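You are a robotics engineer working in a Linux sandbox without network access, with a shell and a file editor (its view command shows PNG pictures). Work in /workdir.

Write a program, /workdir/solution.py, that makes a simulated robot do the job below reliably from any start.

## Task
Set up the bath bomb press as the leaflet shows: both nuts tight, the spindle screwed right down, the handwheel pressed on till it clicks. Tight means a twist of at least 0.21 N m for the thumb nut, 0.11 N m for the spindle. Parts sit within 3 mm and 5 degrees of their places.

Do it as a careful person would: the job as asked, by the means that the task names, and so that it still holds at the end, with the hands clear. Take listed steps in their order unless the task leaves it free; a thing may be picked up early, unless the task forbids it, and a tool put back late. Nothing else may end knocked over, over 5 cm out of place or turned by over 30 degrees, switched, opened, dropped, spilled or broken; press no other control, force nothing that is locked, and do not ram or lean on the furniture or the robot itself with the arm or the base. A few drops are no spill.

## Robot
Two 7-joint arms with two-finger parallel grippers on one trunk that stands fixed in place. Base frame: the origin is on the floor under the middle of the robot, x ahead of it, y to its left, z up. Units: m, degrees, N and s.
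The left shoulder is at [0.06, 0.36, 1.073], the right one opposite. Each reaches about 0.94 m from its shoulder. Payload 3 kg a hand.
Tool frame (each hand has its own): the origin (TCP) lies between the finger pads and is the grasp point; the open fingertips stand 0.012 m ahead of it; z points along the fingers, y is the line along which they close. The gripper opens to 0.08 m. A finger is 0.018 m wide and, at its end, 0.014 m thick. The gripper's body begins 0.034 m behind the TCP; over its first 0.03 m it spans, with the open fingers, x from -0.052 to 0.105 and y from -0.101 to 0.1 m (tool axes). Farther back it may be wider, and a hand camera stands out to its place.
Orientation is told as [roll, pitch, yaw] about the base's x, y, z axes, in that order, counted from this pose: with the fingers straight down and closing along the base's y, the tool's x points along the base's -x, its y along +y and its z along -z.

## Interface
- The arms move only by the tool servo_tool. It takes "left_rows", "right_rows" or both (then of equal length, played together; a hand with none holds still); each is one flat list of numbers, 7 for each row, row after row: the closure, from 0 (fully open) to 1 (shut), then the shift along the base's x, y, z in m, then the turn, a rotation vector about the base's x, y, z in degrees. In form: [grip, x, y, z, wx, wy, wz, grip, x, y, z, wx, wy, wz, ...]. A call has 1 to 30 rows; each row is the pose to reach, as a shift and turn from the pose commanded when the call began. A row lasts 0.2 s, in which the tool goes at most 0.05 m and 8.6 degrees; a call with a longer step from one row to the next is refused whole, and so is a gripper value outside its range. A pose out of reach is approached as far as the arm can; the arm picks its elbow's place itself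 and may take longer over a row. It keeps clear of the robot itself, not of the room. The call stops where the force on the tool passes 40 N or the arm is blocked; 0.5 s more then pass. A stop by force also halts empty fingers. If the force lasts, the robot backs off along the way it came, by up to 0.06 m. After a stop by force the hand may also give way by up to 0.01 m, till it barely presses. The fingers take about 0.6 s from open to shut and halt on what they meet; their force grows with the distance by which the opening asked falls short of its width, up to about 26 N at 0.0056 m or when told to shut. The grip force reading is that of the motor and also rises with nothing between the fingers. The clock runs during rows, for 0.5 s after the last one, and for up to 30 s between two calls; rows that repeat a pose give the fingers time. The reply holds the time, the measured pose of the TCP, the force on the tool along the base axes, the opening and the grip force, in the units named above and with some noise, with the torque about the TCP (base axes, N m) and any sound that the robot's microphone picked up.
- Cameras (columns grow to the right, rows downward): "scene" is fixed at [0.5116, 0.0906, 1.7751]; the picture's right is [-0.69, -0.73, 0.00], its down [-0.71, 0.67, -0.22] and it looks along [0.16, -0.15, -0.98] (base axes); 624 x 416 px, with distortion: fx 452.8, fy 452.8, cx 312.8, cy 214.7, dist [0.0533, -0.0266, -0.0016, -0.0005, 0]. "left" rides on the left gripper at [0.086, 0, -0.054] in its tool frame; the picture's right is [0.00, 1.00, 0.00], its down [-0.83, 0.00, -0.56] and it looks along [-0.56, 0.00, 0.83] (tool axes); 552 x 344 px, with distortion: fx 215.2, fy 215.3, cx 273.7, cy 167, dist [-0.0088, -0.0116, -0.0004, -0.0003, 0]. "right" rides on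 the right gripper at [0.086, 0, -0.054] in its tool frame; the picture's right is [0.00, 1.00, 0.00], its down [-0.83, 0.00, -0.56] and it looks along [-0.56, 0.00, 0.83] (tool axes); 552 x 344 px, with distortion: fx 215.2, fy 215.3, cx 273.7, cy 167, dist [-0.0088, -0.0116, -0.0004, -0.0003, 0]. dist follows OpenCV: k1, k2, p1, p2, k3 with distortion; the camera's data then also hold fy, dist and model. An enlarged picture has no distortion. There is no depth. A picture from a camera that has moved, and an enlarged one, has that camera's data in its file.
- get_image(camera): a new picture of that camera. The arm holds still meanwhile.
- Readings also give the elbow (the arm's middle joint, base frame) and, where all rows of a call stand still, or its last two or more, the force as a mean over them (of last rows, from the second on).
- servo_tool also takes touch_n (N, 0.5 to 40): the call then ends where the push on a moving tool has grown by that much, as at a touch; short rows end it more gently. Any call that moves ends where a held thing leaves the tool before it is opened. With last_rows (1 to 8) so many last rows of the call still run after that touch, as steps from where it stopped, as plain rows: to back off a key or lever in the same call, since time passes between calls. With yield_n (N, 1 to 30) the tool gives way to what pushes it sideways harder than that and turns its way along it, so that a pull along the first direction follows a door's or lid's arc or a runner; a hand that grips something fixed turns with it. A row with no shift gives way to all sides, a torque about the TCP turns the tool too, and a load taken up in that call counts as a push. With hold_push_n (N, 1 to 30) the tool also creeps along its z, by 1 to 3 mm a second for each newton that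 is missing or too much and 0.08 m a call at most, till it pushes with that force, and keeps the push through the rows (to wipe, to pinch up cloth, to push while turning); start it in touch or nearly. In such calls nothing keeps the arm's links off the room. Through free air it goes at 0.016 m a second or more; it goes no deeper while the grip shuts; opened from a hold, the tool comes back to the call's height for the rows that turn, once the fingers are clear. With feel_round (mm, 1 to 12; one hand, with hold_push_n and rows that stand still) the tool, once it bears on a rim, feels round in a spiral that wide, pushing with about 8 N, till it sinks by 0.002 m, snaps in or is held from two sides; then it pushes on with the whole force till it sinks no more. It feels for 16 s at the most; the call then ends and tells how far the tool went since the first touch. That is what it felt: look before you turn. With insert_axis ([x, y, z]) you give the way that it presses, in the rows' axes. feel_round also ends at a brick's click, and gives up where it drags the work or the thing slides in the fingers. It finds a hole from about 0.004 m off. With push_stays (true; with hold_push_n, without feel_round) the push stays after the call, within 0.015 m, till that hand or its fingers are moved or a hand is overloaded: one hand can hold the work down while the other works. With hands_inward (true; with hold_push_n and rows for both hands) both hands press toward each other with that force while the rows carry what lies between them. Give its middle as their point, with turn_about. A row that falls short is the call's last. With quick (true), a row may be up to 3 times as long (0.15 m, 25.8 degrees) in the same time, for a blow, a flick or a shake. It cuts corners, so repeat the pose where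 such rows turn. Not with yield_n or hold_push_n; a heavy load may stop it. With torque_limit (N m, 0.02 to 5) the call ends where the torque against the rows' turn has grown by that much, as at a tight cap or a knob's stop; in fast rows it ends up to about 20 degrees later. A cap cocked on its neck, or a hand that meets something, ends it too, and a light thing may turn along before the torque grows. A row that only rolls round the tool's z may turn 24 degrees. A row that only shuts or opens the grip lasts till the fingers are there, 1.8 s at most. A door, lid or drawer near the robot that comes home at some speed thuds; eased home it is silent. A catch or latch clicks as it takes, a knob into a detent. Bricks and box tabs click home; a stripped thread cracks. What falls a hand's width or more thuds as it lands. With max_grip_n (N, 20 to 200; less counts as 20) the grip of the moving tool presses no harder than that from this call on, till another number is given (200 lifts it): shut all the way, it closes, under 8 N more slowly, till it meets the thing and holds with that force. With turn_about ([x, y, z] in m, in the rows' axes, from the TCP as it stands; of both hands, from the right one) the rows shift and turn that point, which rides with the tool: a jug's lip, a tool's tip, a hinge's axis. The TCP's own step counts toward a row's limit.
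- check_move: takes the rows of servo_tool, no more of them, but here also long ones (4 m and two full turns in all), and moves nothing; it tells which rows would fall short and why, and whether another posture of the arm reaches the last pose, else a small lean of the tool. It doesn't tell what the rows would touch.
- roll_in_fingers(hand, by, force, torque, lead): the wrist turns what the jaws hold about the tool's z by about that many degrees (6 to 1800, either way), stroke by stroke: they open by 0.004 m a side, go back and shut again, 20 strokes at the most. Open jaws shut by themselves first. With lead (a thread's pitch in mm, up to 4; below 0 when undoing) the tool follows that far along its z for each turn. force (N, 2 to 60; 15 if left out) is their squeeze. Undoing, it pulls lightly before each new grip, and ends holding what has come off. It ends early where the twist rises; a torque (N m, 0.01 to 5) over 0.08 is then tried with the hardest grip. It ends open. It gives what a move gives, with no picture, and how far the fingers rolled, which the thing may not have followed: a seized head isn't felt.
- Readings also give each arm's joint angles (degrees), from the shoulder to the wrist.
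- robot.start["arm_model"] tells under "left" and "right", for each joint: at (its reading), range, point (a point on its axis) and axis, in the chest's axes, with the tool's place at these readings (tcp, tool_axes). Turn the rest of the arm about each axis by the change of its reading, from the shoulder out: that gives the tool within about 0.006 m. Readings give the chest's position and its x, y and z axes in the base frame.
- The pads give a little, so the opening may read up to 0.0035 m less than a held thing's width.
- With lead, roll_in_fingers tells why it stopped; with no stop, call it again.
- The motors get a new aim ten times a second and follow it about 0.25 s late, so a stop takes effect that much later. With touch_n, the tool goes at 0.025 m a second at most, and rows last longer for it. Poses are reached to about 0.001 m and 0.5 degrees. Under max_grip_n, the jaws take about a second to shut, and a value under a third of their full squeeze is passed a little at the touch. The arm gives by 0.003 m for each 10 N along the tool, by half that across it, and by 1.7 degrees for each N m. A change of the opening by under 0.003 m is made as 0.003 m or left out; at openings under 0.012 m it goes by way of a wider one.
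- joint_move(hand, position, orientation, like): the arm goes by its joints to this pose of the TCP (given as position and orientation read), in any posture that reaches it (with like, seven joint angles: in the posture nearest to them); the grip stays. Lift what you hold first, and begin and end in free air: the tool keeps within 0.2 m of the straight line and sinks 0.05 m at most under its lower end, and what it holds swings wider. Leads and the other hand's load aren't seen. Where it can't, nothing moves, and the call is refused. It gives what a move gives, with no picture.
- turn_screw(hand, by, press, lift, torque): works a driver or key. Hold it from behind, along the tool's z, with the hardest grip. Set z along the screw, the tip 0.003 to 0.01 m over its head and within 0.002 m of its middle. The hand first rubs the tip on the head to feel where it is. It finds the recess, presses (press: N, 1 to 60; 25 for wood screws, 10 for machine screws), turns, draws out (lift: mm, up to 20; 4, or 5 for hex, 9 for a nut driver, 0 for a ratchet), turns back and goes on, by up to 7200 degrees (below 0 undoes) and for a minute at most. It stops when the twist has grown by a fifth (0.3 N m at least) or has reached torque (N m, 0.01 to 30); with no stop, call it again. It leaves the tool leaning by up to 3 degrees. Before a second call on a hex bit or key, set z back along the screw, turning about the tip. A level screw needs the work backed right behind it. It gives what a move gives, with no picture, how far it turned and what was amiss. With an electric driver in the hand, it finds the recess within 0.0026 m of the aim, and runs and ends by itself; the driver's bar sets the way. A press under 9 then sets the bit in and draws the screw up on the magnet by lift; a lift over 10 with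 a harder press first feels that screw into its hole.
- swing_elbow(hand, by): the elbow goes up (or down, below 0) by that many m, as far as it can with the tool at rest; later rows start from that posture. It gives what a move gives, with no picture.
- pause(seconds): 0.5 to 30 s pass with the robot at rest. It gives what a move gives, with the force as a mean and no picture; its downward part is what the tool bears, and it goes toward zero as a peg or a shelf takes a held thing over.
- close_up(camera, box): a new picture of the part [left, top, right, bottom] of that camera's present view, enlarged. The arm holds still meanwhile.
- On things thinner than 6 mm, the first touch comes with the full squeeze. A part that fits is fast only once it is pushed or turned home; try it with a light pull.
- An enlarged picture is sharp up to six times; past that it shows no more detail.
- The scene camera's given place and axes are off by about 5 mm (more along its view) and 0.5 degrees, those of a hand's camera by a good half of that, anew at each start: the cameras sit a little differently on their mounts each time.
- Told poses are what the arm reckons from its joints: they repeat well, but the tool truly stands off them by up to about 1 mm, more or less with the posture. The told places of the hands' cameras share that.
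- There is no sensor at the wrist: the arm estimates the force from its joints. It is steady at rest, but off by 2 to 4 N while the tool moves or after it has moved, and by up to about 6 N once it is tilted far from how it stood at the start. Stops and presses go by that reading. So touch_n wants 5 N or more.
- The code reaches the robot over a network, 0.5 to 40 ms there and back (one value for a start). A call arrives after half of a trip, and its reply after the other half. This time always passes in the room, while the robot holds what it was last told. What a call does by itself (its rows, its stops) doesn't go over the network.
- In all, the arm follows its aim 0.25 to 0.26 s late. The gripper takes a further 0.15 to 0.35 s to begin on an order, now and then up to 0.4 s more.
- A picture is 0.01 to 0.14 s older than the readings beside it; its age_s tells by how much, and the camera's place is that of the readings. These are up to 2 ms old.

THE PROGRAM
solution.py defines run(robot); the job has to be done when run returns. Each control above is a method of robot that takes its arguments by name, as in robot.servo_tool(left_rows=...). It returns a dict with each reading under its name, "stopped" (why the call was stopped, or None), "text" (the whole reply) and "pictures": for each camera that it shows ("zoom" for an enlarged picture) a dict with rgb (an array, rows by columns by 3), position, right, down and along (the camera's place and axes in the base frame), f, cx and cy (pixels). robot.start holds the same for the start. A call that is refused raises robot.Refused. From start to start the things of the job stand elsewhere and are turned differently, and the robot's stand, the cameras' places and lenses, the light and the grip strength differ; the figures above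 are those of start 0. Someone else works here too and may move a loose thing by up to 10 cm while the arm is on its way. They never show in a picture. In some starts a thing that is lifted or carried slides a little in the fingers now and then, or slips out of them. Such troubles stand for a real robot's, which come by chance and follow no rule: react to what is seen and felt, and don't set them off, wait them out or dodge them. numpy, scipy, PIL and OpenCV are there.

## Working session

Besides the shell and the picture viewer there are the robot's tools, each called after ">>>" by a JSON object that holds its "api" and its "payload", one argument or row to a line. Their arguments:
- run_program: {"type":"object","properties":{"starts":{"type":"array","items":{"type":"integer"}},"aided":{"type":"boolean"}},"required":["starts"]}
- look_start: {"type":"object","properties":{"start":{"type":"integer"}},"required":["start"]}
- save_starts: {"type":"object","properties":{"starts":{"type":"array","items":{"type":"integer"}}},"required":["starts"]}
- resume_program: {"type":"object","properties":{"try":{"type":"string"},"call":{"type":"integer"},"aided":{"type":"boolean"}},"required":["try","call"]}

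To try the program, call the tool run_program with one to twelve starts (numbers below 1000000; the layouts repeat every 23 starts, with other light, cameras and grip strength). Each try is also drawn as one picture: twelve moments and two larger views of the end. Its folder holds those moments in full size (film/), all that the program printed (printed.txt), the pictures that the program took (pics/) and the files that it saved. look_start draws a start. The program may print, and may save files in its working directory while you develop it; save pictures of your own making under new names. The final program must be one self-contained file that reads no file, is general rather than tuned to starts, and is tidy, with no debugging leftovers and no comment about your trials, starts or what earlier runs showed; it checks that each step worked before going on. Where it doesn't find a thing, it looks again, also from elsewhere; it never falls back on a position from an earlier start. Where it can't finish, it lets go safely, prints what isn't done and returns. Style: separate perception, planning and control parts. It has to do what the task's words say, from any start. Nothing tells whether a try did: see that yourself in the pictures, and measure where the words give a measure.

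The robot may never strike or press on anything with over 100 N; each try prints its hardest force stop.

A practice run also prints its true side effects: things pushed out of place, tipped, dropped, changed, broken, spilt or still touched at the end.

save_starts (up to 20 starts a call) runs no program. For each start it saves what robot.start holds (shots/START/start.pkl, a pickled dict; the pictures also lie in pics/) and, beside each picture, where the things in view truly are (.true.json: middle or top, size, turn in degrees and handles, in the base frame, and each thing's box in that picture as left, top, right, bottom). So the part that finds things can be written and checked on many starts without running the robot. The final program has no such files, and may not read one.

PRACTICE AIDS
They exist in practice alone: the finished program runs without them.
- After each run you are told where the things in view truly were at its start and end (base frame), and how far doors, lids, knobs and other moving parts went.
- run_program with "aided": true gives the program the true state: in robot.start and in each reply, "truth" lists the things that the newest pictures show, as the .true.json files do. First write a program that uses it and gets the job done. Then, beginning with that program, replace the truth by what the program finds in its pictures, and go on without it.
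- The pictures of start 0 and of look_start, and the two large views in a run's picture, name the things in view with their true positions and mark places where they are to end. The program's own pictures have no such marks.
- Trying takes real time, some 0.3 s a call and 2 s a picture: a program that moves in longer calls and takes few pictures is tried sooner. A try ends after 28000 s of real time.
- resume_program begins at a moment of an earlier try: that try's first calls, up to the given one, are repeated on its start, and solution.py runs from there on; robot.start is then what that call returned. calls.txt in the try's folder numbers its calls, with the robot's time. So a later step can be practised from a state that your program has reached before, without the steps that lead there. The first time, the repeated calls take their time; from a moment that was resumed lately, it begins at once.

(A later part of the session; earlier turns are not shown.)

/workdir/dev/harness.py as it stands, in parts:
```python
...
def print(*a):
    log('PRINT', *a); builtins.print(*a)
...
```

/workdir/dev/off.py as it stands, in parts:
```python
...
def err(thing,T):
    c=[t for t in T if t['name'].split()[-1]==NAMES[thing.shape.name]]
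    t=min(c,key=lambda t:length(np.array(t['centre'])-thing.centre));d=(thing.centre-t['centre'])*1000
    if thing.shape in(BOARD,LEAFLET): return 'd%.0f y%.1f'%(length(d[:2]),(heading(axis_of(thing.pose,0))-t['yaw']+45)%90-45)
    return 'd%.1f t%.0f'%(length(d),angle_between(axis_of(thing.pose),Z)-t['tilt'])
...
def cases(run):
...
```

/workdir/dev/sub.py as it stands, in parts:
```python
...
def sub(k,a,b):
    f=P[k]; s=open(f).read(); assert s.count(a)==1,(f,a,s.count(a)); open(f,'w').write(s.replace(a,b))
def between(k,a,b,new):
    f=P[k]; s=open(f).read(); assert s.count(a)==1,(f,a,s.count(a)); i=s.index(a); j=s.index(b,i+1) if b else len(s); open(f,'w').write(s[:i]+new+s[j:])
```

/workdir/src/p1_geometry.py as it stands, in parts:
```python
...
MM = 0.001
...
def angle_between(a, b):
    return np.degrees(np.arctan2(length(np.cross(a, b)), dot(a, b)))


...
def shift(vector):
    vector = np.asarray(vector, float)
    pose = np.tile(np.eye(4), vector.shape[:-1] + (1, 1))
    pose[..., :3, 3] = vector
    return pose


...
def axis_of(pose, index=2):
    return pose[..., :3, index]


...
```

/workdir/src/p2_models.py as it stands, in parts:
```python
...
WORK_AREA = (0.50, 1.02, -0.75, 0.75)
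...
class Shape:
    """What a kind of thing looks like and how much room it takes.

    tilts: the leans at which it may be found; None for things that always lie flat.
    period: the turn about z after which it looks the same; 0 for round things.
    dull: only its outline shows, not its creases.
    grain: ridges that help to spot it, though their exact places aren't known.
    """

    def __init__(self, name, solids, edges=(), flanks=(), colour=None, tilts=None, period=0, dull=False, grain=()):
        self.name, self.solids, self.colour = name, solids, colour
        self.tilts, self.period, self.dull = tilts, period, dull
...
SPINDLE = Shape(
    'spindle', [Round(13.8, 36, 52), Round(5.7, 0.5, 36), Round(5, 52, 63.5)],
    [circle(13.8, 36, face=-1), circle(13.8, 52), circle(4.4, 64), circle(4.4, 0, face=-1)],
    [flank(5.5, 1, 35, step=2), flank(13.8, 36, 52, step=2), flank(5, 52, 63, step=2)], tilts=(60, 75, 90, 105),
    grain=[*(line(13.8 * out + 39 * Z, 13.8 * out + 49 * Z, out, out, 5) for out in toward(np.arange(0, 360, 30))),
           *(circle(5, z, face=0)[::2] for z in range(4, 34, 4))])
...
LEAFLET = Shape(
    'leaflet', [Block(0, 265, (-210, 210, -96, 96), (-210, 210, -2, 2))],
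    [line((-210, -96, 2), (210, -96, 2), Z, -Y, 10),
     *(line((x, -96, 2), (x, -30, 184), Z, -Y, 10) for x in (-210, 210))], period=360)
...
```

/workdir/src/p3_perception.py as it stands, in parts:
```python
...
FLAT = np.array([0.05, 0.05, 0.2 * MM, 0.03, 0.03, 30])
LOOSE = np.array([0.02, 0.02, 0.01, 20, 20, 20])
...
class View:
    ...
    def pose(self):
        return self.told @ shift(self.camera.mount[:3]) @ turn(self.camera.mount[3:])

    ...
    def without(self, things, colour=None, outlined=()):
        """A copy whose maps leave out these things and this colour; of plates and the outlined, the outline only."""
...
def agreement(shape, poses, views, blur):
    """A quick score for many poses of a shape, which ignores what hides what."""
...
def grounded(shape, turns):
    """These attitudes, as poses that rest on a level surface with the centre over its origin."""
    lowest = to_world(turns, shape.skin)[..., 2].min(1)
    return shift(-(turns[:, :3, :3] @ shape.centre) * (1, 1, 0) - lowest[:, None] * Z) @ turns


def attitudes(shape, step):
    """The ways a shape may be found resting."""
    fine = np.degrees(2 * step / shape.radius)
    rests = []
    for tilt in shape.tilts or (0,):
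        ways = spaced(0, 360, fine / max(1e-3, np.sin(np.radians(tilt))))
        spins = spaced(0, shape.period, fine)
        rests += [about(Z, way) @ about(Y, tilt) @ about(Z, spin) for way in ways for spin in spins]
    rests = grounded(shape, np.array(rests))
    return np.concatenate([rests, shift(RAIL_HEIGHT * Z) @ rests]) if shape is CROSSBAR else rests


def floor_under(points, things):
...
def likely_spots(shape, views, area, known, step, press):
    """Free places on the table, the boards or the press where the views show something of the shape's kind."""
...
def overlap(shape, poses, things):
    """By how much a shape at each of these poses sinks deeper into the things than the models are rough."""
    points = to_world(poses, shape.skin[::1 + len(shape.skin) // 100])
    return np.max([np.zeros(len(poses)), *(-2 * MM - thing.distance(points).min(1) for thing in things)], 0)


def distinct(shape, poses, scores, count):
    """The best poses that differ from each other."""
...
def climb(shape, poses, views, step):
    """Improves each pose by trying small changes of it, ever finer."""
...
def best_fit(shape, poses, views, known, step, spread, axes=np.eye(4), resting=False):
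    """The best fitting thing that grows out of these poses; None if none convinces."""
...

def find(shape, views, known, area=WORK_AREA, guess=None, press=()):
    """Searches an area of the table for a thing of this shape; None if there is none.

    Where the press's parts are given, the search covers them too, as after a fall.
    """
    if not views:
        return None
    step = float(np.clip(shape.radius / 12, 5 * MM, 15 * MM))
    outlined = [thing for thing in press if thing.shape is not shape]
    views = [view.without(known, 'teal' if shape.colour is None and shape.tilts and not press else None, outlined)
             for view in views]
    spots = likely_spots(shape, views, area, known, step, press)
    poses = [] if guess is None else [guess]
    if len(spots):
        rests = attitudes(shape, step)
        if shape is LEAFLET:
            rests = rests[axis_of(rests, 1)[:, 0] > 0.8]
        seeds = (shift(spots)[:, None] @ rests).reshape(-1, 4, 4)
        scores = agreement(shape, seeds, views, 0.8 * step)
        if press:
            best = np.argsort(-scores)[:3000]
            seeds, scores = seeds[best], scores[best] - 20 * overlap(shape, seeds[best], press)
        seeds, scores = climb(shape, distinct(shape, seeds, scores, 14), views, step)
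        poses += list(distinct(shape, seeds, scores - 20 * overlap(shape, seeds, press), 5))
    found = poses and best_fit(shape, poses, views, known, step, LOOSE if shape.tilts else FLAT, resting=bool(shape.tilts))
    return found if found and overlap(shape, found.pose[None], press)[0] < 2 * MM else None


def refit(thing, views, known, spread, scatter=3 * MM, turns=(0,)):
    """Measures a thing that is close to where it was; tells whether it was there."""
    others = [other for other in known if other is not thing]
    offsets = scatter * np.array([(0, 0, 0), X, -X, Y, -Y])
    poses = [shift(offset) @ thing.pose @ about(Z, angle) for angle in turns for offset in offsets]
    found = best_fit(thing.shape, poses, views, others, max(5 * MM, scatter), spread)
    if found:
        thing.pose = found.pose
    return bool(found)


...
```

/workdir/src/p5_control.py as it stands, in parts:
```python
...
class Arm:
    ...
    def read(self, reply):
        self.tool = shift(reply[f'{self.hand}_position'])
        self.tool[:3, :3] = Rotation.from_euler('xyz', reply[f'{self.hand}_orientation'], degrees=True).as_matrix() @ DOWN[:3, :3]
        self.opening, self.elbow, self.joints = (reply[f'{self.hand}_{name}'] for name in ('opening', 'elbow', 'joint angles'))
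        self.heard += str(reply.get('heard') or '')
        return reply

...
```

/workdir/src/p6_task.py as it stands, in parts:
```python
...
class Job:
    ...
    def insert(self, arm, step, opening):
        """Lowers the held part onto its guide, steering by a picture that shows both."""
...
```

```bash
cd /workdir && cat src/p6*.py
```

```text
# ======================================================================================
# The job
# ======================================================================================

# Heights are those of the part's underside over the table: where it meets its guide,
# where it comes to rest when let go, and where it ends up.
Step = namedtuple('Step', 'name shape guide along entry rest seat lead torque', defaults=(None, None))
STEPS = [
    Step('cup in the ring', CUP, STAND, 0, 20, 14, 14),
    Step('sleeve over the cup', SLEEVE, CUP, 0, 46, 20, 20),
    Step('plunger in the sleeve', PLUNGER, SLEEVE, 0, 77, 46, 46),
    Step('crossbar on the posts', CROSSBAR, STAND, 0, 165, 135, 135),
    Step('first thumb nut tight', NUT, STAND, POSTS[0], 165, 154.5, 147, 1.25, 0.21),
    Step('second thumb nut tight', NUT, STAND, POSTS[1], 165, 154.5, 147, 1.25, 0.21),
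    Step('spindle screwed down', SPINDLE, CROSSBAR, 0, 152, 130, 120, 1.75, 0.11),
    Step('handwheel pressed on', WHEEL, SPINDLE, 0, 184, 174, 173),
]
SCREW_GRIPS = {NUT: 0.0155, SPINDLE: 0.051}
CLOSE_FITS = (NUT, SPINDLE, WHEEL)
TORQUE_MARGINS = (0.09, 0.07, 0.05)
ATTEMPTS = 6
AWKWARD = 3.5


class Job:
    def __init__(self, robot):
        self.robot, self.scene = robot, Scene()
        self.arms = {hand: Arm(robot, hand) for hand in SIDES}
        self.last_seen, self.close_views = {}, []
        self.board_slide = self.taken_from = None

    # ---- Moving and looking ----

    def park(self, arm):
        if not arm.parked:
            arm.travel(parking(arm.hand), self.scene.things)

    def use(self, hand):
        """This arm, once the other is out of its way."""
        for arm in self.arms.values():
            if arm.hand != hand:
                self.park(arm)
        return self.arms[hand]

    def hands(self):
        """Both hands, the one at work first."""
        return sorted(SIDES, key=lambda hand: self.arms[hand].parked)

    def views_of(self, thing, distance=0.17, count=2, margin=0.025, hand=None):
        """Pictures of a thing from different sides, with the hand that is at work if it is near enough."""
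        far = {name: length(thing.centre - SHOULDERS[name]) + 0.08 * arm.parked for name, arm in self.arms.items()}
        arm = self.use(hand or min(far, key=far.get))
        arm.set_opening(max(arm.opening, 0.06))
        views = []
        for tool in viewpoints(arm.hand, thing, self.scene.things, distance, arm.tool, count):
            arm.travel(tool, self.scene.things)
            views.append(arm.look(thing.centre, thing.shape.radius + margin))
        return views

    def overview(self, spot):
        return self.views_of(Thing(BOARD, shift([spot[0], spot[1], TABLE])), distance=0.36, count=3, margin=0.02)

    # ---- Finding things ----

    def survey(self):
        """Finds the stand, the boards and the parts, and calibrates both cameras on them."""
        scene = self.scene = Scene()
        views = []
        for hand, side in SIDES.items():
            arm = self.use(hand)
            arm.set_opening(FULL_OPENING)
            own = []
            for x, y, yaw in ((0.53, 0.25, 0), (0.64, 0.35, -12), (0.66, 0.10, 0)):
                arm.travel(upright(np.array([x, side * y, 1.12]), side * yaw), [])
                own.append(arm.look())
            arm.camera.balance(own)
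            views += own
        stand = scene.stand = scene.add(find(STAND, views, scene.things) or self.search(STAND))
        boards = [board for board in (scene.add(find(BOARD, views, scene.things)) for _ in range(2)) if board]
        scene.add(find(LEAFLET, views, scene.things, (0.9, 1.25, -0.45, 0.45)))
        bare = [view.without(scene.things) for view in views]
        scene.edge = find_table_edge(bare, min(thing.centre[0] for thing in (stand, *boards)) - 0.1)
        wall = scene.add(find_wall(bare, scene.edge))
        for arm in self.arms.values():
            arm.wall = origin(wall.pose)[1]
        close, overviews = [], {}
        for hand in reversed(SIDES):
            close += self.views_of(stand, distance=0.2, count=4, margin=0, hand=hand)
            overviews.update({board: self.overview(board.centre) for board in boards if nearer_hand(board.centre) == hand})
        cameras = [arm.camera for arm in self.arms.values()]
        refine([stand], close, scene.things, FLAT, (6, 4, 3, 2, 1.5, 1, 0.7, 0.7), cameras=cameras)
        for board in boards:
            refit(board, overviews[board], scene.things, FLAT, 8 * MM, (0, 90))
        scene.things += find_fixtures(boards, sum(overviews.values(), [])) if boards else []
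        for shape in (CUP, PLUNGER, CROSSBAR, NUT, NUT, WHEEL, SLEEVE, SPINDLE):
            with_rails = shape not in (CUP, SLEEVE, PLUNGER)
            for board in sorted(boards, key=lambda board: any(rider.shape is RAILS for rider in scene.riders(board)) != with_rails):
                if scene.add(find(shape, overviews[board], scene.things, around(board.centre, 0.24))):
                    break

    def candidates(self, shape):
        """What shows up where a thing was last seen, then on the press, and then all over the table."""
        scene = self.scene
        spots = list(grid((0.66, 0.86), (0, 0.22, -0.22, 0.44, -0.44), [TABLE]))
        if shape in self.last_seen:
            last = self.last_seen[shape]
            spots = [last, *sorted(spots, key=lambda spot: length(spot - last))]
        for number, spot in enumerate(spots):
            yield find(shape, self.overview(spot), scene.things, around(spot, 0.2))
            if number == 0 and scene.stand:
                views = self.views_of(scene.stand, distance=0.24, count=3)
                yield find(shape, views, scene.things, around(scene.stand.centre, 0.15), press=scene.press)

    def search(self, shape):
        for thing in filter(None, self.candidates(shape)):
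            if shape is STAND or self.inspect(self.scene.add(thing)):
                return thing
        raise Trouble(f'the {shape.name} is nowhere to be seen')

    def inspect(self, part):
        """Measures a loose part from close by; forgets it if it is gone. Tells whether it was there."""
        scene = self.scene
        press = scene.press if nearest(part.centre[None], scene.press, 0.05) < 0.04 else ()
        self.close_views = self.views_of(part)
        found = find(part.shape, self.close_views, scene.others(part), around(part.centre, 0.04), part.pose, press)
        if found:
            part.pose = found.pose
        else:
            self.lose(part)
        return bool(found)

    def lose(self, part):
        self.last_seen[part.shape] = part.centre
        self.scene.forget(part)

    def locate(self, shape):
        """A loose part of this shape, freshly measured; of two, the one that lies more in the open."""
        def openness(part):
            return nearest(part.centre[None], self.scene.others(part), 0.05)

        for part in sorted(self.scene.loose(shape), key=openness, reverse=True)[:1]:
            if self.inspect(part):
                return part
        return self.search(shape)

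    def find_stand(self):
        """Measures the stand again, wherever it went, and checks the parts on it."""
        scene, stand = self.scene, self.scene.stand
        before, views = stand.pose, self.views_of(stand, distance=0.22, margin=0.01)
        if not refit(stand, views, scene.things, FLAT, 8 * MM, (0, -6, 6)) or match(stand, views, scene.things).edges < 0.6:
            views = self.overview(stand.centre)
            found = find(STAND, views, [thing for thing in scene.others(stand) if thing not in scene.fitted])
            if not found:
                raise Trouble('the stand is not where it was')
            stand.pose = min(found.pose @ about(Z, [0, 180]), key=lambda pose: length(turn_between(before, pose)))
        scene.carry(scene.fitted, stand.pose @ np.linalg.inv(before))
        self.review(views)

    def review(self, views):
        """Reopens the last steps if their parts have left the press, and aren't just hidden by a fallen one."""
        scene = self.scene

        def last_is_gone():
            return scene.fitted and absent(match(scene.fitted[-1], views, scene.things, 2))

        if last_is_gone() and self.remaining:
            shape = self.remaining[0].shape
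            lost = len(scene.loose(shape)) < sum(step.shape is shape for step in self.remaining)
            if lost and scene.add(find(shape, views, scene.things, around(scene.stand.centre, 0.15), press=scene.press)):
                return
        while last_is_gone():
            scene.fitted.pop()

    # ---- Making room ----

    def drag(self, handle, slide, moving):
        """Slides the stand by the wall of its ring, or a board by its holder; tells whether there was a way."""
        plan = plan_drag(handle, slide, self.scene.things, moving)
        if plan is None:
            return False
        hand, tool, opening = plan
        arm = self.use(hand)
        arm.set_opening(opening)
        arm.travel(tool @ shift(-0.02 * Z), self.scene.things)
        if not refit(handle, [arm.look(origin(tool), 0.07)], self.scene.things, GUIDE):
            raise Trouble(f'the {handle.shape.name} is not where it was')
        if arm.creep(tool):
            raise Trouble(f'the fingers met something above the {handle.shape.name}')
        if handle.shape is STAND:
            arm.creep(shift(-(RING_HOVER + 4 * MM) * Z) @ tool)
            arm.nudge(1.5 * MM * Z)
        arm.set_opening(0)
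        start = arm.tool
        if arm.opening > 4 * MM:
            lift = (3 if handle.shape is STAND else 1) * MM * Z
            arm.play(shift(lift) @ leg(hand, start, shift(slide) @ start, 5 * MM), touch_n=32)
            self.scene.carry(moving, shift((origin(arm.tool) - origin(start)) * (1, 1, 0)))
        arm.set_opening(opening)
        arm.nudge(-APPROACH * axis_of(arm.tool))
        return True

    def bring_stand_near(self):
        """Screwing needs the hand straight over the work, so the stand has to be within that reach."""
        scene = self.scene
        hand = nearer_hand(np.mean([thing.centre for thing in scene.loose(NUT) + scene.loose(SPINDLE) or [scene.stand]], 0))
        for tolerance in (0.008, 0.012, 0.012, 0.012):
            slide = stand_slide(scene.stand, scene.things, scene.edge, hand)
            if length(slide) < tolerance or not self.drag(scene.stand, slide, [scene.stand]):
                return
            self.find_stand()

    def slide_board(self, slide=None):
        """Slides the board with the holder, by default toward the robot; tells whether it moved."""
        scene = self.scene
        for holder in scene.loose(HOLDER):
            board = min(scene.loose(BOARD), key=lambda board: length(board.centre - holder.centre))
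            slide = board_slide(board, scene.things, scene.edge) if slide is None else slide
            if length(slide) > 0.01 and self.drag(holder, slide, [board, *scene.riders(board)]):
                before = board.pose
                if refit(board, self.overview(board.centre), scene.things, FLAT, 8 * MM):
                    scene.carry([holder, *scene.loose(RAILS)], board.pose @ np.linalg.inv(before))
                self.board_slide = slide
                return True
        return False

    # ---- Handling parts ----

    def goal(self, step, height, guide=None):
        """The pose on the press, at a height in mm, that a step's part is to take."""
        guide = guide or self.scene.stand
        point = to_world(guide.pose, step.along * MM * X)
        return shift([point[0], point[1], TABLE + height * MM]) @ about(Z, heading(axis_of(self.scene.stand.pose, 0)))

    def pick(self, part, move):
        """Grasps a part and lifts it clear, after a last look from just above it."""
        arm, before = self.use(move.hand), part.pose
        arm.set_opening(move.opening)
        arm.travel(move.pick @ shift(-APPROACH * Z), self.scene.things)
        view = arm.look(part.centre, part.shape.radius + 0.02)
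        refine([part], [*self.close_views, view], self.scene.things, LOOSE, (1.5, 1, 0.7))
        if absent(match(part, [view], self.scene.things)):
            raise Trouble(f'the {part.shape.name} has been moved')
        tool = part.pose @ relative(before, move.pick)
        if arm.creep(tool) and length(origin(tool) - origin(arm.tool)) > 3 * MM:
            raise Trouble(f'the fingers met something beside the {part.shape.name}')
        arm.take(part, move.width)
        self.lose(part)
        self.taken_from = part.pose
        arm.nudge(0.05 * Z)
        return arm

    def watch(self, arm, change):
        """Pictures, if any, from the idle hand of the part that this arm holds over the press."""
        idle = next(other for other in self.arms.values() if other is not arm)
        point, working = arm.part.centre - 0.02 * Z, arm_things(arm.hand, arm.tool, arm.opening)
        tool = side_view(idle.hand, point, self.scene.things + working)
        if tool is None:
            return []
        idle.set_opening(FULL_OPENING)
        idle.travel(tool, self.scene.things + working)
        view = idle.look(point, 0.065)
        idle.travel(parking(idle.hand), self.scene.things + working)
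        view.hands = view.hands + working
        press = [Thing(thing.shape, change @ thing.pose) for thing in self.scene.press]
        return [steadied(view, press, [arm.part])]

    def measure_grip(self, arm, guide):
        """Sees how the part sits in the fingers; returns its guide as seen from that hand."""
        view = arm.look(arm.part.centre - 0.01 * Z, arm.held.shape.radius + 0.02)
        seen, others = Thing(guide.shape, guide.pose), [arm.part, *self.scene.others(guide)]
        refine([seen], [view], others, GUIDE, (2, 1.5, 1, 0.7, 0.5))
        found = match(seen, [view], others)
        if absent(found):
            raise Trouble('the press is not where it was')
        if found.count < 20:
            seen = guide
        aside = self.watch(arm, seen.pose @ np.linalg.inv(guide.pose)) if arm.held.shape in CLOSE_FITS else []
        for views in ([view, *aside], [view])[:1 + len(aside)]:
            pose = gauge(arm.held, views, self.scene.things)
            if pose is not None:
                arm.held.pose = pose
                break
        return seen

    def let_go(self, arm, opening):
        """Opens the fingers and backs away; returns the part where it was left."""
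        part = self.scene.add(arm.part)
        arm.release(opening)
        arm.nudge(-APPROACH * axis_of(arm.tool), 0.008)
        return part

    def put_down(self, arm, opening, targets):
        """Sets the held part down at the first of these resting poses that the hand can reach, or else where it lay."""
        plans = (plan_placing(arm.hand, arm.held, opening, target, self.scene.things) for target in targets)
        back = self.taken_from @ np.linalg.inv(arm.held.pose)
        arm.travel(shift(0.025 * Z) @ next((tool for tool in plans if tool is not None), back), self.scene.things)
        for floor in (TABLE + 0.01, TABLE):
            lowest = to_world(arm.part.pose, arm.held.shape.skin)[:, 2].min()
            if arm.creep(shift((floor - 4 * MM - lowest) * Z) @ arm.tool, touch=7):
                break
        return self.let_go(arm, opening)

    def insert(self, arm, step, opening):
        """Lowers the held part onto its guide, steering by a picture that shows both."""
        things = self.scene.things
        guide = next(thing for thing in self.scene.press if thing.shape is step.guide)
        tool = plan_placing(arm.hand, arm.held, opening, self.goal(step, step.rest, guide), things)
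        if tool is None:
            raise Trouble(f'the {step.shape.name} cannot be fitted as it is held')
        hover = shift((step.entry + 15 - step.rest) * MM * Z + sidestep(arm.hand, step.shape, guide)) @ tool

        def aim(height):
            return aligned(arm.part, self.goal(step, height, seen)) @ np.linalg.inv(arm.held.pose)

        def depth():
            return step.entry - (origin(arm.part.pose)[2] - TABLE) / MM

        enough = step.entry - step.rest - 2.5
        for _ in range(3):
            arm.travel(hover, things)
            seen = self.measure_grip(arm, guide)
            above = aim(step.entry + 5)
            arm.settle(above)
            arm.creep(aim(step.rest - 3), touch=8)
            touching = arm.tool
            if depth() < enough:
                arm.push_down(10, feel_round=3)
            if depth() >= enough:
                return self.let_go(arm, opening)
            arm.settle(touching)
            arm.settle(shift(0.01 * Z) @ above)
        raise Trouble(f'the {step.shape.name} would not go in')

    def bring(self, step):
        """Takes a step's part to its place on the press, by way of rests where need be."""
        for _ in range(5):
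            part = self.locate(step.shape)
            move = plan_move(part, self.goal(step, step.rest), self.scene)
            awkward = move is None or move.cost > AWKWARD and not move.final
            on_board = any(length(part.centre - rails.centre) < 0.17 for rails in self.scene.loose(RAILS))
            if awkward and on_board and self.board_slide is None and self.slide_board():
                continue
            if move is None:
                raise Trouble(f'there is no way to take the {step.shape.name}')
            arm = self.pick(part, move)
            if move.final:
                return self.insert(arm, step, move.opening)
            self.put_down(arm, move.opening, [move.target, *resting_poses(part, self.scene)])
        raise Trouble(f'the {step.shape.name} keeps landing badly')

    def sits(self, part, step, highest, slant):
        """Whether a part is seen on its guide, no higher than this (mm) and no more slanted."""
        if not refit(part, self.views_of(part), self.scene.things, LOOSE):
            return False
        aside, above, angle = misfit(part, self.goal(step, step.seat))
        return aside < 5 * MM and -3 * MM < above < (highest - step.seat) * MM and angle < slant

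    def stand_over(self, point, opening, part):
        """Brings a hand straight over a point of a part; returns the arm and its pose at that point."""
        plan = plan_overhead(point, opening, self.scene.others(part), self.hands())
        if plan is None:
            raise Trouble(f'no hand can stand over the {part.shape.name}')
        arm, tool = self.use(plan[0]), plan[1]
        arm.set_opening(opening)
        arm.travel(shift(0.025 * Z) @ tool, self.scene.things)
        return arm, tool

    def tighten(self, part, step):
        """Screws a part down till it stands still under more than the step's torque.

        Where the fingers slide on a part that is down, a smaller margin is tried.
        """
        def height():
            return max(step.seat, (origin(part.pose)[2] - TABLE) / MM)

        def grip_point():
            return origin(self.goal(step, height())) + SCREW_GRIPS[step.shape] * Z

        arm, tool = self.stand_over(grip_point(), PINCHES[step.shape][0][2] * MM + 0.012, part)
        margins, stops, rounds_down = list(TORQUE_MARGINS), 0, 0
        for _ in range(9):
            view = arm.look(part.centre, part.shape.radius + 0.01)
            refine([part], [view], self.scene.things, ON_THREAD, (2, 1.5, 1, 0.7))
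            if absent(match(part, [view], self.scene.things)):
                raise Trouble(f'the {step.shape.name} is not where it was')
            tool = shift(grip_point() - origin(tool)) @ tool
            if origin(arm.tool)[2] > origin(tool)[2] + 5 * MM and arm.creep(shift(MM * Z) @ tool):
                raise Trouble(f'the fingers met something beside the {step.shape.name}')
            arm.settle(tool)
            down = height() < step.seat + 0.8
            tight, turned = arm.screw(360 if down else 720, step.lead, step.torque + margins[0])
            part.pose = shift(-min(turned / 360 * step.lead, height() - step.seat) * MM * Z) @ part.pose
            stops = stops + 1 if tight else 0
            if stops >= (1 if down and turned < 45 else 2):
                arm.nudge(APPROACH * Z, 0.008)
                return
            rounds_down += down and not tight
            if rounds_down > 1 and not tight and len(margins) > 1:
                margins.pop(0)
        raise Trouble(f'the {step.shape.name} does not get tight')

    def press_home(self, part):
        """Presses on the handwheel with shut fingers till it clicks."""
        arm, tool = self.stand_over(origin(part.pose) + (WHEEL.solids[0].high + 0.0125) * Z, 0, part)
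        arm.creep(shift(-6 * MM * Z) @ tool)
        for force in (18, 26, 30):
            if not self.clicked():
                arm.push_down(force)
        arm.nudge(APPROACH * Z, 0.008)
        if not self.clicked():
            raise Trouble('the handwheel did not click')

    def clicked(self):
        return any(sound in arm.heard for arm in self.arms.values() for sound in ('snap', 'click'))

    # ---- The steps ----

    def placed(self, step):
        """The step's part, if it is on its guide already, as after a fall or a halt."""
        goal = self.goal(step, step.rest)
        part = next((part for part in self.scene.loose(step.shape) if misfit(part, goal)[0] < 6 * MM), None)
        if part:
            return part if self.sits(part, step, step.entry - 1, 12) else None
        if length((self.last_seen.get(step.shape, X) - origin(goal))[:2]) < 0.03:
            part = Thing(step.shape, goal)
            return self.scene.add(part) if self.sits(part, step, step.entry - 1, 12) else None
        return None

    def carry_out(self, step):
        part = self.placed(step)
        if part is None:
            if step.shape is WHEEL:
                for arm in self.arms.values():
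                    arm.heard = ''
            part = self.bring(step)
            if not self.sits(part, step, step.entry - 1, 12):
                raise Trouble(f'the {step.shape.name} is not on its guide')
        if step.lead:
            self.tighten(part, step)
        elif step.shape is WHEEL:
            self.press_home(part)
        if step.rest != step.seat and not self.sits(part, step, step.seat + 2.5, 7):
            raise Trouble(f'the {step.shape.name} is not right down')
        self.scene.fitted.append(part)

    def next_step(self):
        if self.remaining:
            self.carry_out(self.remaining[0])
        if not self.remaining:
            self.find_stand()

    @property
    def remaining(self):
        return STEPS[len(self.scene.fitted):]

    def recover(self):
        """Frees the hands after trouble, and sees where the press is now."""
        for arm in self.arms.values():
            arm.read(self.robot.pause(seconds=1))
            if arm.held and arm.empty:
                arm.dropped, arm.held = arm.part, None
            if arm.dropped:
                self.last_seen[arm.dropped.shape], arm.dropped = arm.dropped.centre, None
            if arm.held:
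                arm.nudge(0.03 * Z)
                self.put_down(arm, min(arm.opening + 0.012, FULL_OPENING), resting_poses(arm.part, self.scene))
            elif origin(arm.tool)[2] < 1.0:
                arm.set_opening(min(arm.opening + 0.008 * (arm.closure == 1), FULL_OPENING))
                arm.nudge(-0.03 * axis_of(arm.tool))
            else:
                arm.raise_elbow()
        if self.scene.stand:
            self.find_stand()

    def attempt(self, action, *arguments):
        """Runs an action till it succeeds; tells whether it did."""
        for number in range(ATTEMPTS):
            try:
                if number:
                    self.recover()
                action(*arguments)
                return True
            except (Trouble, self.robot.Refused) as trouble:
                print(f'Trouble: {trouble}.')
        return False

    def tidy_up(self):
        if any(arm.held for arm in self.arms.values()):
            self.recover()
        if self.board_slide is not None and self.slide_board(-self.board_slide):
            self.board_slide = None
        for arm in self.arms.values():
            self.park(arm)

    def run(self):
        if self.attempt(self.survey) and self.attempt(self.bring_stand_near):
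            for _ in range(2 * len(STEPS)):
                if not self.remaining or not self.attempt(self.next_step):
                    break
        self.attempt(self.tidy_up)
        if self.remaining:
            print('Not done: ' + ', '.join(step.name for step in self.remaining) + '.')
        else:
            print('The press is set up.')


def run(robot):
    Job(robot).run()
```

```bash
cd /workdir && cat /tmp/e4.py | head -40; cat dev/sub.py; cat dev/harness.py
```

```text
import sys; sys.path.insert(0,'dev')
from sub import *
sub(2,"tilts=(90,),","tilts=(60, 75, 90, 105),")
sub(2,"colour='pink', tilts=(0, 20, 90, 180))","colour='pink', tilts=(0, 20, 70, 90, 110, 160, 180))")
sub(2,"    tilts=(0, 18, 90))\nPLUNGER","    tilts=(0, 18, 75, 90))\nPLUNGER")
sub(2,"colour='purple', tilts=(0, 18, 90))","colour='purple', tilts=(0, 18, 70, 90, 110))")
sub(2,"tilts=(0, 25, 55, 90, 155, 180))","tilts=(0, 25, 55, 90, 125, 155, 180))")
sub(2,"(-600, 700, -100, 0)","(-900, 700, -100, 0)")
between(4,"    forearm = joint - SHOULDERS[hand]\n","def finger_points(",'''    forearm = joint - SHOULDERS[hand]
    for _ in range(6):
        out = unit(forearm - dot(forearm, ahead)[..., None] * ahead)
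        wrist = joint - WRIST_OFFSET * out
        reach, along = length(wrist - SHOULDERS[hand]), unit(wrist - SHOULDERS[hand])
        up = unit(Z - along * along[..., 2:])
        dip = np.arccos(np.clip((FOREARM ** 2 + reach ** 2 - UPPER_ARM ** 2) / (2 * FOREARM * reach), -1, 1))[..., None]
        forearm = np.cos(dip + FOREARM_CRANK) * along - np.sin(dip + FOREARM_CRANK) * up
    front = -axis_of(tools, 0)
    roll = -SIDES[hand] * np.degrees(np.arctan2(dot(np.cross(out, front), ahead), dot(out, front)))
    bulge = wrist - 0.07 * SIDES[hand] * np.cross(out, ahead)
    elbow = wrist - FOREARM * (np.cos(dip) * along - np.sin(dip) * up) + 0.04 * SIDES[hand] * np.cross(up, along)
    spine = np.stack([joint, wrist, bulge, wrist - 0.1 * forearm, bulge - 0.1 * forearm, wrist - 0.2 * forearm, elbow], -2)
    return Posture(reach, angle_between(forearm, ahead), (roll + 225) % 360 - 225, spine)


def reachable(arm, slack=0.0):
    return ((arm.reach > 0.35 - 0.03 * slack) & (arm.reach < 0.70 + 0.012 * slack)
            & (arm.bend > 24 - 6 * slack) & (np.abs(arm.roll + 45) < 148 + 12 * slack))


''')
sub(4,"UPPER_ARM, FOREARM, FOREARM_CRANK, WRIST_OFFSET, HAND_LENGTH, ARM_RADIUS = 0.3266, 0.3928, 12.1, 0.088, 0.207, 0.06","UPPER_ARM, FOREARM, WRIST_OFFSET, HAND_LENGTH, ARM_RADIUS = 0.3266, 0.3928, 0.088, 0.207, 0.06\nFOREARM_CRANK = np.radians(12.1)")
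sub(5,"ELBOW_ROOM, ELBOW_DRIFT_PER_ROW, ELBOW_TWIST = 0.12, 0.006, 7","ELBOW_ROOM, ELBOW_DRIFT_PER_ROW = 0.135, 0.006")
sub(5,"        if abs(twist) > ELBOW_TWIST:\n","        if abs(twist) > (2 if self.elbow_room < 0.03 else 12):\n")
sub(5,"            count = max(6, int((self.elbow[1] - self.wall - ELBOW_ROOM) / ELBOW_DRIFT_PER_ROW))\n","            count = max(3, int(self.elbow_room / ELBOW_DRIFT_PER_ROW))\n")
sub(5,"    def play(self",'''    @property
    def elbow_room(self):
        return self.elbow[1] - self.wall - ELBOW_ROOM

    def play(self''')
between(5,"    def sweep(self, tools):","    def follow(",'''    def sweep(self, tools):
P={k:__import__('glob').glob('/workdir/src/p%d_*.py'%k)[0] for k in range(1,7)}; P['h']='/workdir/dev/harness.py'
def sub(k,a,b):
    f=P[k]; s=open(f).read(); assert s.count(a)==1,(f,a,s.count(a)); open(f,'w').write(s.replace(a,b))
def between(k,a,b,new):
    f=P[k]; s=open(f).read(); assert s.count(a)==1,(f,a,s.count(a)); i=s.index(a); j=s.index(b,i+1) if b else len(s); open(f,'w').write(s[:i]+new+s[j:])


# ---- development harness ----
import time, pickle, traceback, builtins
np.set_printoptions(precision=4, suppress=True, linewidth=250)
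_log = open('log.txt', 'w'); _T = {'t': 0, 'truth': [], 'r0': time.time(), 'calls': 0, 'job': None, 'n': 0}
def log(*a):
    builtins.print('%5.0f/%4.0f #%d' % (_T['t'], time.time() - _T['r0'], _T['calls']), *a, file=_log); _log.flush()
def print(*a):
    log('PRINT', *a); builtins.print(*a)
class Spy:
    def __init__(s, r): s.r = r; s.start = r.start; s.Refused = r.Refused
    def __getattr__(s, n):
        def call(**k):
            _T['calls'] += 1
            try: r = getattr(s.r, n)(**k)
            except s.Refused as e: log('  REFUSED', n, e); raise
            _T['t'] = r.get('time', _T['t'])
            if r.get('pictures') and 'truth' in r: _T['truth'] = r['truth']
            if 'right_elbow' in r and r['right_elbow'][1] < _T.get('ey', -0.385): _T['ey'] = r['right_elbow'][1] - .01; log('  ELBOW', r['right_elbow'], r['right_position'], r['right_joint angles'])
            if n == 'joint_move' and abs(r[k['hand'] + '_joint angles'][2]) > 15: log('  JM', k['like'], r[k['hand'] + '_joint angles'])
            extra = [l for l in r['text'].split('\n') if l and not l.startswith(('left', 'right', 'chest', 'time', 'stops so far', 'taken'))] if n != 'close_up' else []
            if extra and not (len(extra) == 1 and 'touch' in extra[0] and 'touch_n' in k and VERBOSE < 2): log('     .', n, {a: b for a, b in k.items() if 'rows' not in a}, ' | '.join(extra).replace('the commanded pose', 'cp').replace('the force on the tool', 'force')[:200])
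            return r
        return call
_NAMES = {'thumb nut': 'nut'}
def true_of(th):
    c = [t for t in _T['truth'] if t['name'].split()[-1] == _NAMES.get(th.shape.name, th.shape.name)]
    return min(c, key=lambda t: length(np.array(t['centre']) - th.centre)) if c else None
def tell(th):
    if th is None: return 'None'
    t = true_of(th); s = '%s %s t%.0f' % (th.shape.name, th.centre, angle_between(axis_of(th.pose), Z))
    return s + (' ERR %s t%.0f' % (((th.centre - t['centre']) * 1000).round(1), t['tilt']) if t else '')
def wrap(owner, name, after):
    f = getattr(owner, name) if owner else globals()[name]
    def g(*a, **k):
        r = f(*a, **k); after(r, *a, **k); return r
    setattr(owner, name, g) if owner else globals().__setitem__(name, g)
_bf = [None]
_merit = merit
def merit(thing, found, views):
    v = _merit(thing, found, views); _bf.append((v, found)); return v
def lastfit():
    f = max(_bf[1:], key=lambda x: x[0])[1] if len(_bf) > 1 else None; del _bf[1:]
    return 'e%.2f c%.2f n%d' % f if f else ''
def overlay(tag, things, views, others):
    ims = []
    for v in views[:3]:
        im = v.rgb.copy()
        for t in things:
            s = t and v.sight(t, [o for o in (*others, *things) if o is not t and o], 0.8 * MM)
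            if s:
                for u, w in zip(v.project(s.points)[0], s.strengths): cv2.circle(im, tuple((np.clip(u, -999, 999) * 16).round().astype(int).tolist()), 14, (0, 255, 0) if w > .5 else (255, 0, 0), -1, cv2.LINE_AA, 4)
        ims.append(cv2.resize(im, (552, 344)))
    _T['n'] += 1
    if ims: cv2.imwrite('o%03d_%s.jpg' % (_T['n'], tag.replace(' ', '')), np.hstack(ims)[..., ::-1])
    return 'o%d' % _T['n']
wrap(None, 'find', lambda r, shape, views, known, *a, **k: log('   find', shape.name if r is None else '', tell(r), lastfit(), overlay('find' + shape.name, [r], views, known)))
wrap(None, 'refit', lambda r, th, views, known, *a: log('   refit', r, tell(th), lastfit(), overlay('refit' + th.shape.name, [th], views, known)))
_cases = []
def _meta(v): return dict(told=v.told, focal=v.focal, middle=v.middle, tool=v.tool, opening=2 * length(origin(v.hands[0].pose) - origin(v.tool)), mount=v.camera.mount.copy(), grey=v.camera.grey.copy())
def record(name):
    f = globals()[name]
    def g(first, views, known, *a, **k):
        c = dict(kind=name, shape=getattr(first, 'shape', first).name, pose=getattr(first, 'pose', None), views=[_meta(v) for v in (views if isinstance(views, list) else [views])], known=[(t.shape.name, t.pose) for t in known if t is not first], args=[x for x in a if not isinstance(x, list)], truth=_T['truth'], call=_T['calls'])
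        r = f(first, views, known, *a, **k); c['o'] = _T['n']; _cases.append(c); pickle.dump(_cases, open('cases.pkl', 'wb')); return r
    globals()[name] = g
def _g(r, held, views, known):
    th = None if r is None else Thing(held.shape, views[0].tool @ r)
    log('   gauge', tell(th), lastfit(), r is not None and 'slid %s %s' % (((to_world(r, held.shape.centre) - held.centre) * 1000).round(1), swing(axis_of(held.pose), axis_of(r)).round(1)), overlay('gauge' + held.shape.name, [th], views, known))
wrap(None, 'gauge', _g)
for _n in ('find', 'refit', 'gauge'): record(_n)
_refine = refine
def refine(things, views, others, spread, *a, **k):
    import sys
    before = things[0].centre; _refine(things, views, others, spread, *a, **k); who = sys._getframe(1).f_code.co_name
    if who != 'best_fit': log('   refine in', who, tell(things[0]), 'by', ((things[0].centre - before) * 1000).round(1), 'e%.2f c%.2f n%d' % match(things[0], views[-1:], others), overlay(who, things, views[::-1], others), [(c.mount * [1e3, 1e3, 1e3, 1, 1, 1]).round(2) for c in k.get('cameras', ())] or '')
wrap(None, 'plan_move', lambda m, part, *a: log('  plan', part.shape.name, m and '%s cost %.1f lean %.0f w%.0f/%.0f final %s' % (m.hand, m.cost, angle_between(axis_of(m.pick), -Z), m.width * 1e3, m.opening * 1e3, m.final)))
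wrap(None, 'side_view', lambda r, *a: r is None and log('   NO side view'))
wrap(None, 'find_wall', lambda r, *a: log('   wall', origin(r.pose)))
wrap(None, 'stand_slide', lambda r, *a: log('  stand_slide', r))
wrap(None, 'find_table_edge', lambda r, *a: log('   edge', origin(r.pose), heading(axis_of(r.pose, 0))))
def _st(a): return 'p %s lean %.1f open %.4f' % (origin(a.tool), angle_between(axis_of(a.tool), -Z), a.opening) + (' bottom %.1f' % ((origin(a.part.pose)[2] - TABLE) * 1000) if a.held else '')
wrap(Arm, 'creep', lambda r, a, g, **k: (r or a.held) and log('    creep touched', r, _st(a), 'short', ((origin(g) - origin(a.tool)) * 1000).round(1)))
wrap(Job, 'find_stand', lambda r, j: log('  find_stand fitted', len(j.scene.fitted)))
wrap(Arm, 'take', lambda r, a, *b: log('    take', _st(a)))
wrap(Arm, 'push_down', lambda r, a, *b, **k: log('    push', _st(a)))
wrap(Arm, 'screw', lambda r, a, *b: log('    screw', r, _st(a)))
wrap(Job, 'sits', lambda r, j, part, step, *a: log('  sits', r, np.array(misfit(part, j.goal(step, step.seat))) * [1e3, 1e3, 1]))
def _save(j, tag):
    st = dict(things=[(t.shape.name, t.pose, t in j.scene.fitted) for t in j.scene.things], edge=j.scene.edge.pose, slide=j.board_slide, calls=_T['calls'],
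              cams={h: (a.camera.mount, a.camera.grey, a.closure) for h, a in j.arms.items()}, start={k: v for k, v in j.robot.start.items() if k != 'truth'})
    pickle.dump(st, open('state_%s.pkl' % tag, 'wb')); log('DONE', tag)
wrap(Job, 'carry_out', lambda r, j, step: _save(j, str(STEPS.index(step) + 1)))
wrap(Job, 'survey', lambda r, j: _save(j, 's'))
wrap(Job, 'bring_stand_near', lambda r, j: _save(j, '0'))
def run(robot):
    spy = Spy(robot)
    try:
        if RESUME:
            st = pickle.load(open(RESUME, 'rb')); spy.start = st['start']; j = Job(spy); _T['calls'] = st['calls'] - 1
            r = spy.pause(seconds=0.5); shapes = {s.name: s for s in list(globals().values()) if isinstance(s, Shape)}
            for h, a in j.arms.items(): a.read(r); a.camera.mount, a.camera.grey, a.closure = st['cams'][h]
            for n, p, f in st['things']:
                t = j.scene.add(Thing(shapes[n], p))
                if f: j.scene.fitted.append(t)
            j.scene.stand = j.scene.loose(STAND)[0]; j.scene.edge = Thing(TABLE_EDGE, st['edge']); j.board_slide = st['slide']
            for a in j.arms.values(): a.wall = origin(j.scene.loose(WALL)[0].pose)[1]
            j.survey = lambda: None
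            if not RESUME.endswith('_s.pkl'): j.bring_stand_near = lambda: None
        else: j = Job(spy)
        globals().update(j=j, robot=robot); exec(EXTRA, globals())
        j.run()
    except BaseException:
        log(traceback.format_exc())
```

```bash
cd /workdir && cat > /tmp/e5.py <<'EOF'
import sys; sys.path.insert(0,'dev')
from sub import *
sub(2,"tilts=(60, 75, 90, 105),","tilts=(90, 60, 75, 105),")
sub(2,"    tilts: the leans at which it may be found; None for things that always lie flat.","    tilts: the leans at which it may be found, the usual one first; None for things that always lie flat.")
sub(3,'''def attitudes(shape, step):
    """The ways a shape may be found resting."""''','''def attitudes(shape, tilts, step):
    """The ways a shape may rest at these tilts."""''')
sub(3,"    for tilt in shape.tilts or (0,):\n","    for tilt in tilts:\n")
sub(3,'''    rests = grounded(shape, np.array(rests))
''','''    rests = grounded(shape, np.array(rests))
    if shape is LEAFLET:
        return rests[axis_of(rests, 1)[:, 0] > 0.8]
''')
between(3,"def find(shape,","def refit(",'''def likely_poses(shape, tilts, spots, views, step, press):
    """The few poses, at these spots and about these tilts, that best agree with the views."""
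    seeds = (shift(spots)[:, None] @ attitudes(shape, tilts, step)).reshape(-1, 4, 4)
    scores = agreement(shape, seeds, views, 0.8 * step)
    if press:
        best = np.argsort(-scores)[:3000]
        seeds, scores = seeds[best], scores[best] - 20 * overlap(shape, seeds[best], press)
    seeds, scores = climb(shape, distinct(shape, seeds, scores, 14), views, step)
    return list(distinct(shape, seeds, scores - 20 * overlap(shape, seeds, press), 5))


def find(shape, views, known, area=WORK_AREA, guess=None, press=()):
    """Searches an area of the table for a thing of this shape; None if there is none.

    Where the press's parts are given, the search covers them too, as after a fall.
    """
    if not views:
        return None
    step = float(np.clip(shape.radius / 12, 5 * MM, 15 * MM))
    outlined = [thing for thing in press if thing.shape is not shape]
    views = [view.without(known, 'teal' if shape.colour is None and shape.tilts and not press else None, outlined)
             for view in views]
    spots = likely_spots(shape, views, area, known, step, press)
    poses = [] if guess is None else [guess]
    # The spindle's ridges also fit wrong leans, which must not crowd out the usual one.
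    for tilts in (shape.tilts[:1], shape.tilts[1:]) if shape is SPINDLE else [shape.tilts or (0,)]:
        poses += likely_poses(shape, tilts, spots, views, step, press) if len(spots) else []
    found = poses and best_fit(shape, poses, views, known, step, LOOSE if shape.tilts else FLAT, resting=bool(shape.tilts))
    return found if found and overlap(shape, found.pose[None], press)[0] < 2 * MM else None


''')
EOF
python /tmp/e5.py
cat > /tmp/t.py <<'EOF'
exec(open('/workdir/dev/off.py').read())
for run in sys.argv[1:]:
    if not os.path.exists('/workdir/runs/'+run+'/cases.pkl'): continue
    for c in cases(run):
        if c['kind']=='find' and c['S'] is SPINDLE and (run!='035_start1' or c['o']<312):
            t0=time.time(); r=find(c['S'],c['V'](),c['K'],*c['args'])
            e=r and err(r,c['truth'])
            bad = r is None or float(e.split()[0][1:])>2.5 or abs(float(e.split()[1][1:]))>6
            print(run,c['o'],c['shape'],len(c['views']),e,r and round(angle_between(axis_of(r.pose),Z)),'%.0fs'%(time.time()-t0),'<<<' if bad else '',flush=True)
EOF
(python /tmp/t.py 035_start1 035_start4 035_start6 035_start9 030_start0 030_start5 > /tmp/a.txt 2>&1 &) ; timeout 550 python /tmp/t.py 031_start1 031_start11 031_start3 031_start8 030_start6 030_start7 > /tmp/b.txt 2>&1; sleep 5; cat /tmp/a.txt /tmp/b.txt
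```

```text
035_start1 97 spindle 3 d0.5 t1 91 4s 
035_start1 268 spindle 2 d1.4 t-0 90 1s 
035_start1 287 spindle 2 d1.3 t0 60 1s 
035_start1 293 spindle 3 d0.9 t1 61 3s 
035_start1 299 spindle 3 None None 3s <<<
035_start1 305 spindle 3 d0.9 t0 60 2s 
035_start1 311 spindle 3 d0.7 t-0 60 5s 
035_start4 100 spindle 3 d1.1 t0 90 3s 
035_start4 330 spindle 2 d0.7 t-0 90 1s 
035_start4 338 spindle 2 d0.7 t0 90 1s 
035_start6 99 spindle 3 d1.1 t-0 90 4s 
035_start6 310 spindle 2 d0.9 t0 90 1s 
035_start6 318 spindle 2 d0.6 t3 93 1s 
035_start9 100 spindle 3 d2.4 t4 94 3s 
035_start9 249 spindle 2 d0.8 t-1 89 1s 
035_start9 257 spindle 2 d1.3 t-0 90 1s 
030_start0 16 spindle 3 d4.8 t-2 88 3s <<<
030_start5 16 spindle 3 d2.3 t2 92 2s 
030_start5 63 spindle 2 d0.9 t0 90 1s 
030_start5 66 spindle 3 d1.4 t-1 89 2s 
030_start5 67 spindle 2 d1.0 t0 90 1s 
030_start5 69 spindle 2 d1.2 t-0 90 1s 
030_start5 72 spindle 3 d7.3 t8 98 6s <<<
030_start5 73 spindle 2 d1.1 t-0 90 1s 
030_start5 76 spindle 3 d2.3 t1 91 2s 
030_start5 77 spindle 2 d1.1 t-0 90 1s 
031_start1 98 spindle 3 d0.7 t0 90 4s 
031_start11 99 spindle 3 d0.8 t-1 93 2s 
031_start11 312 spindle 2 d0.5 t-1 93 1s 
031_start11 331 spindle 2 d0.2 t-0 90 1s 
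031_start11 339 spindle 2 d0.3 t0 90 1s 
031_start3 101 spindle 3 None None 3s <<<
031_start3 107 spindle 3 None None 2s <<<
031_start3 279 spindle 3 None None 6s <<<
031_start3 285 spindle 3 None None 3s <<<
031_start3 291 spindle 3 None None 9s <<<
031_start3 297 spindle 3 None None 10s <<<
031_start3 303 spindle 3 None None 10s <<<
031_start3 309 spindle 3 None None 7s <<<
031_start3 315 spindle 3 None None 6s <<<
031_start3 321 spindle 3 None None 6s <<<
031_start3 327 spindle 3 d0.9 t0 92 2s 
031_start3 334 spindle 2 d0.5 t0 92 1s 
031_start3 353 spindle 2 d0.7 t-0 90 1s 
031_start3 361 spindle 2 d1.1 t-0 77 1s 
031_start8 100 spindle 3 d1.7 t-1 89 2s 
031_start8 315 spindle 2 d0.7 t-0 90 1s 
031_start8 323 spindle 2 d1.6 t-0 90 1s 
030_start6 16 spindle 3 d3.8 t3 93 2s <<<
030_start6 61 spindle 2 d0.9 t0 90 1s 
030_start6 63 spindle 2 d0.2 t-0 90 1s 
030_start7 16 spindle 3 d2.5 t-1 93 2s 
030_start7 56 spindle 2 d1.7 t-0 94 1s 
030_start7 59 spindle 2 None None 0s <<<
030_start7 60 spindle 3 d2.0 t1 95 2s 
030_start7 61 spindle 2 d1.6 t-0 94 1s 
030_start7 64 spindle 3 d1.7 t-2 91 2s 
030_start7 65 spindle 2 d1.6 t0 93 1s 
030_start7 67 spindle 2 d1.1 t0 90 1s 
030_start7 70 spindle 3 d1.4 t-1 89 2s 
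030_start7 71 spindle 2 d1.5 t0 90 1s 
030_start7 73 spindle 2 d2.1 t1 91 1s 
030_start7 75 spindle 2 d1.6 t1 91 1s 
030_start7 78 spindle 3 d2.6 t2 92 2s <<<
030_start7 79 spindle 2 d1.4 t0 90 1s 
```

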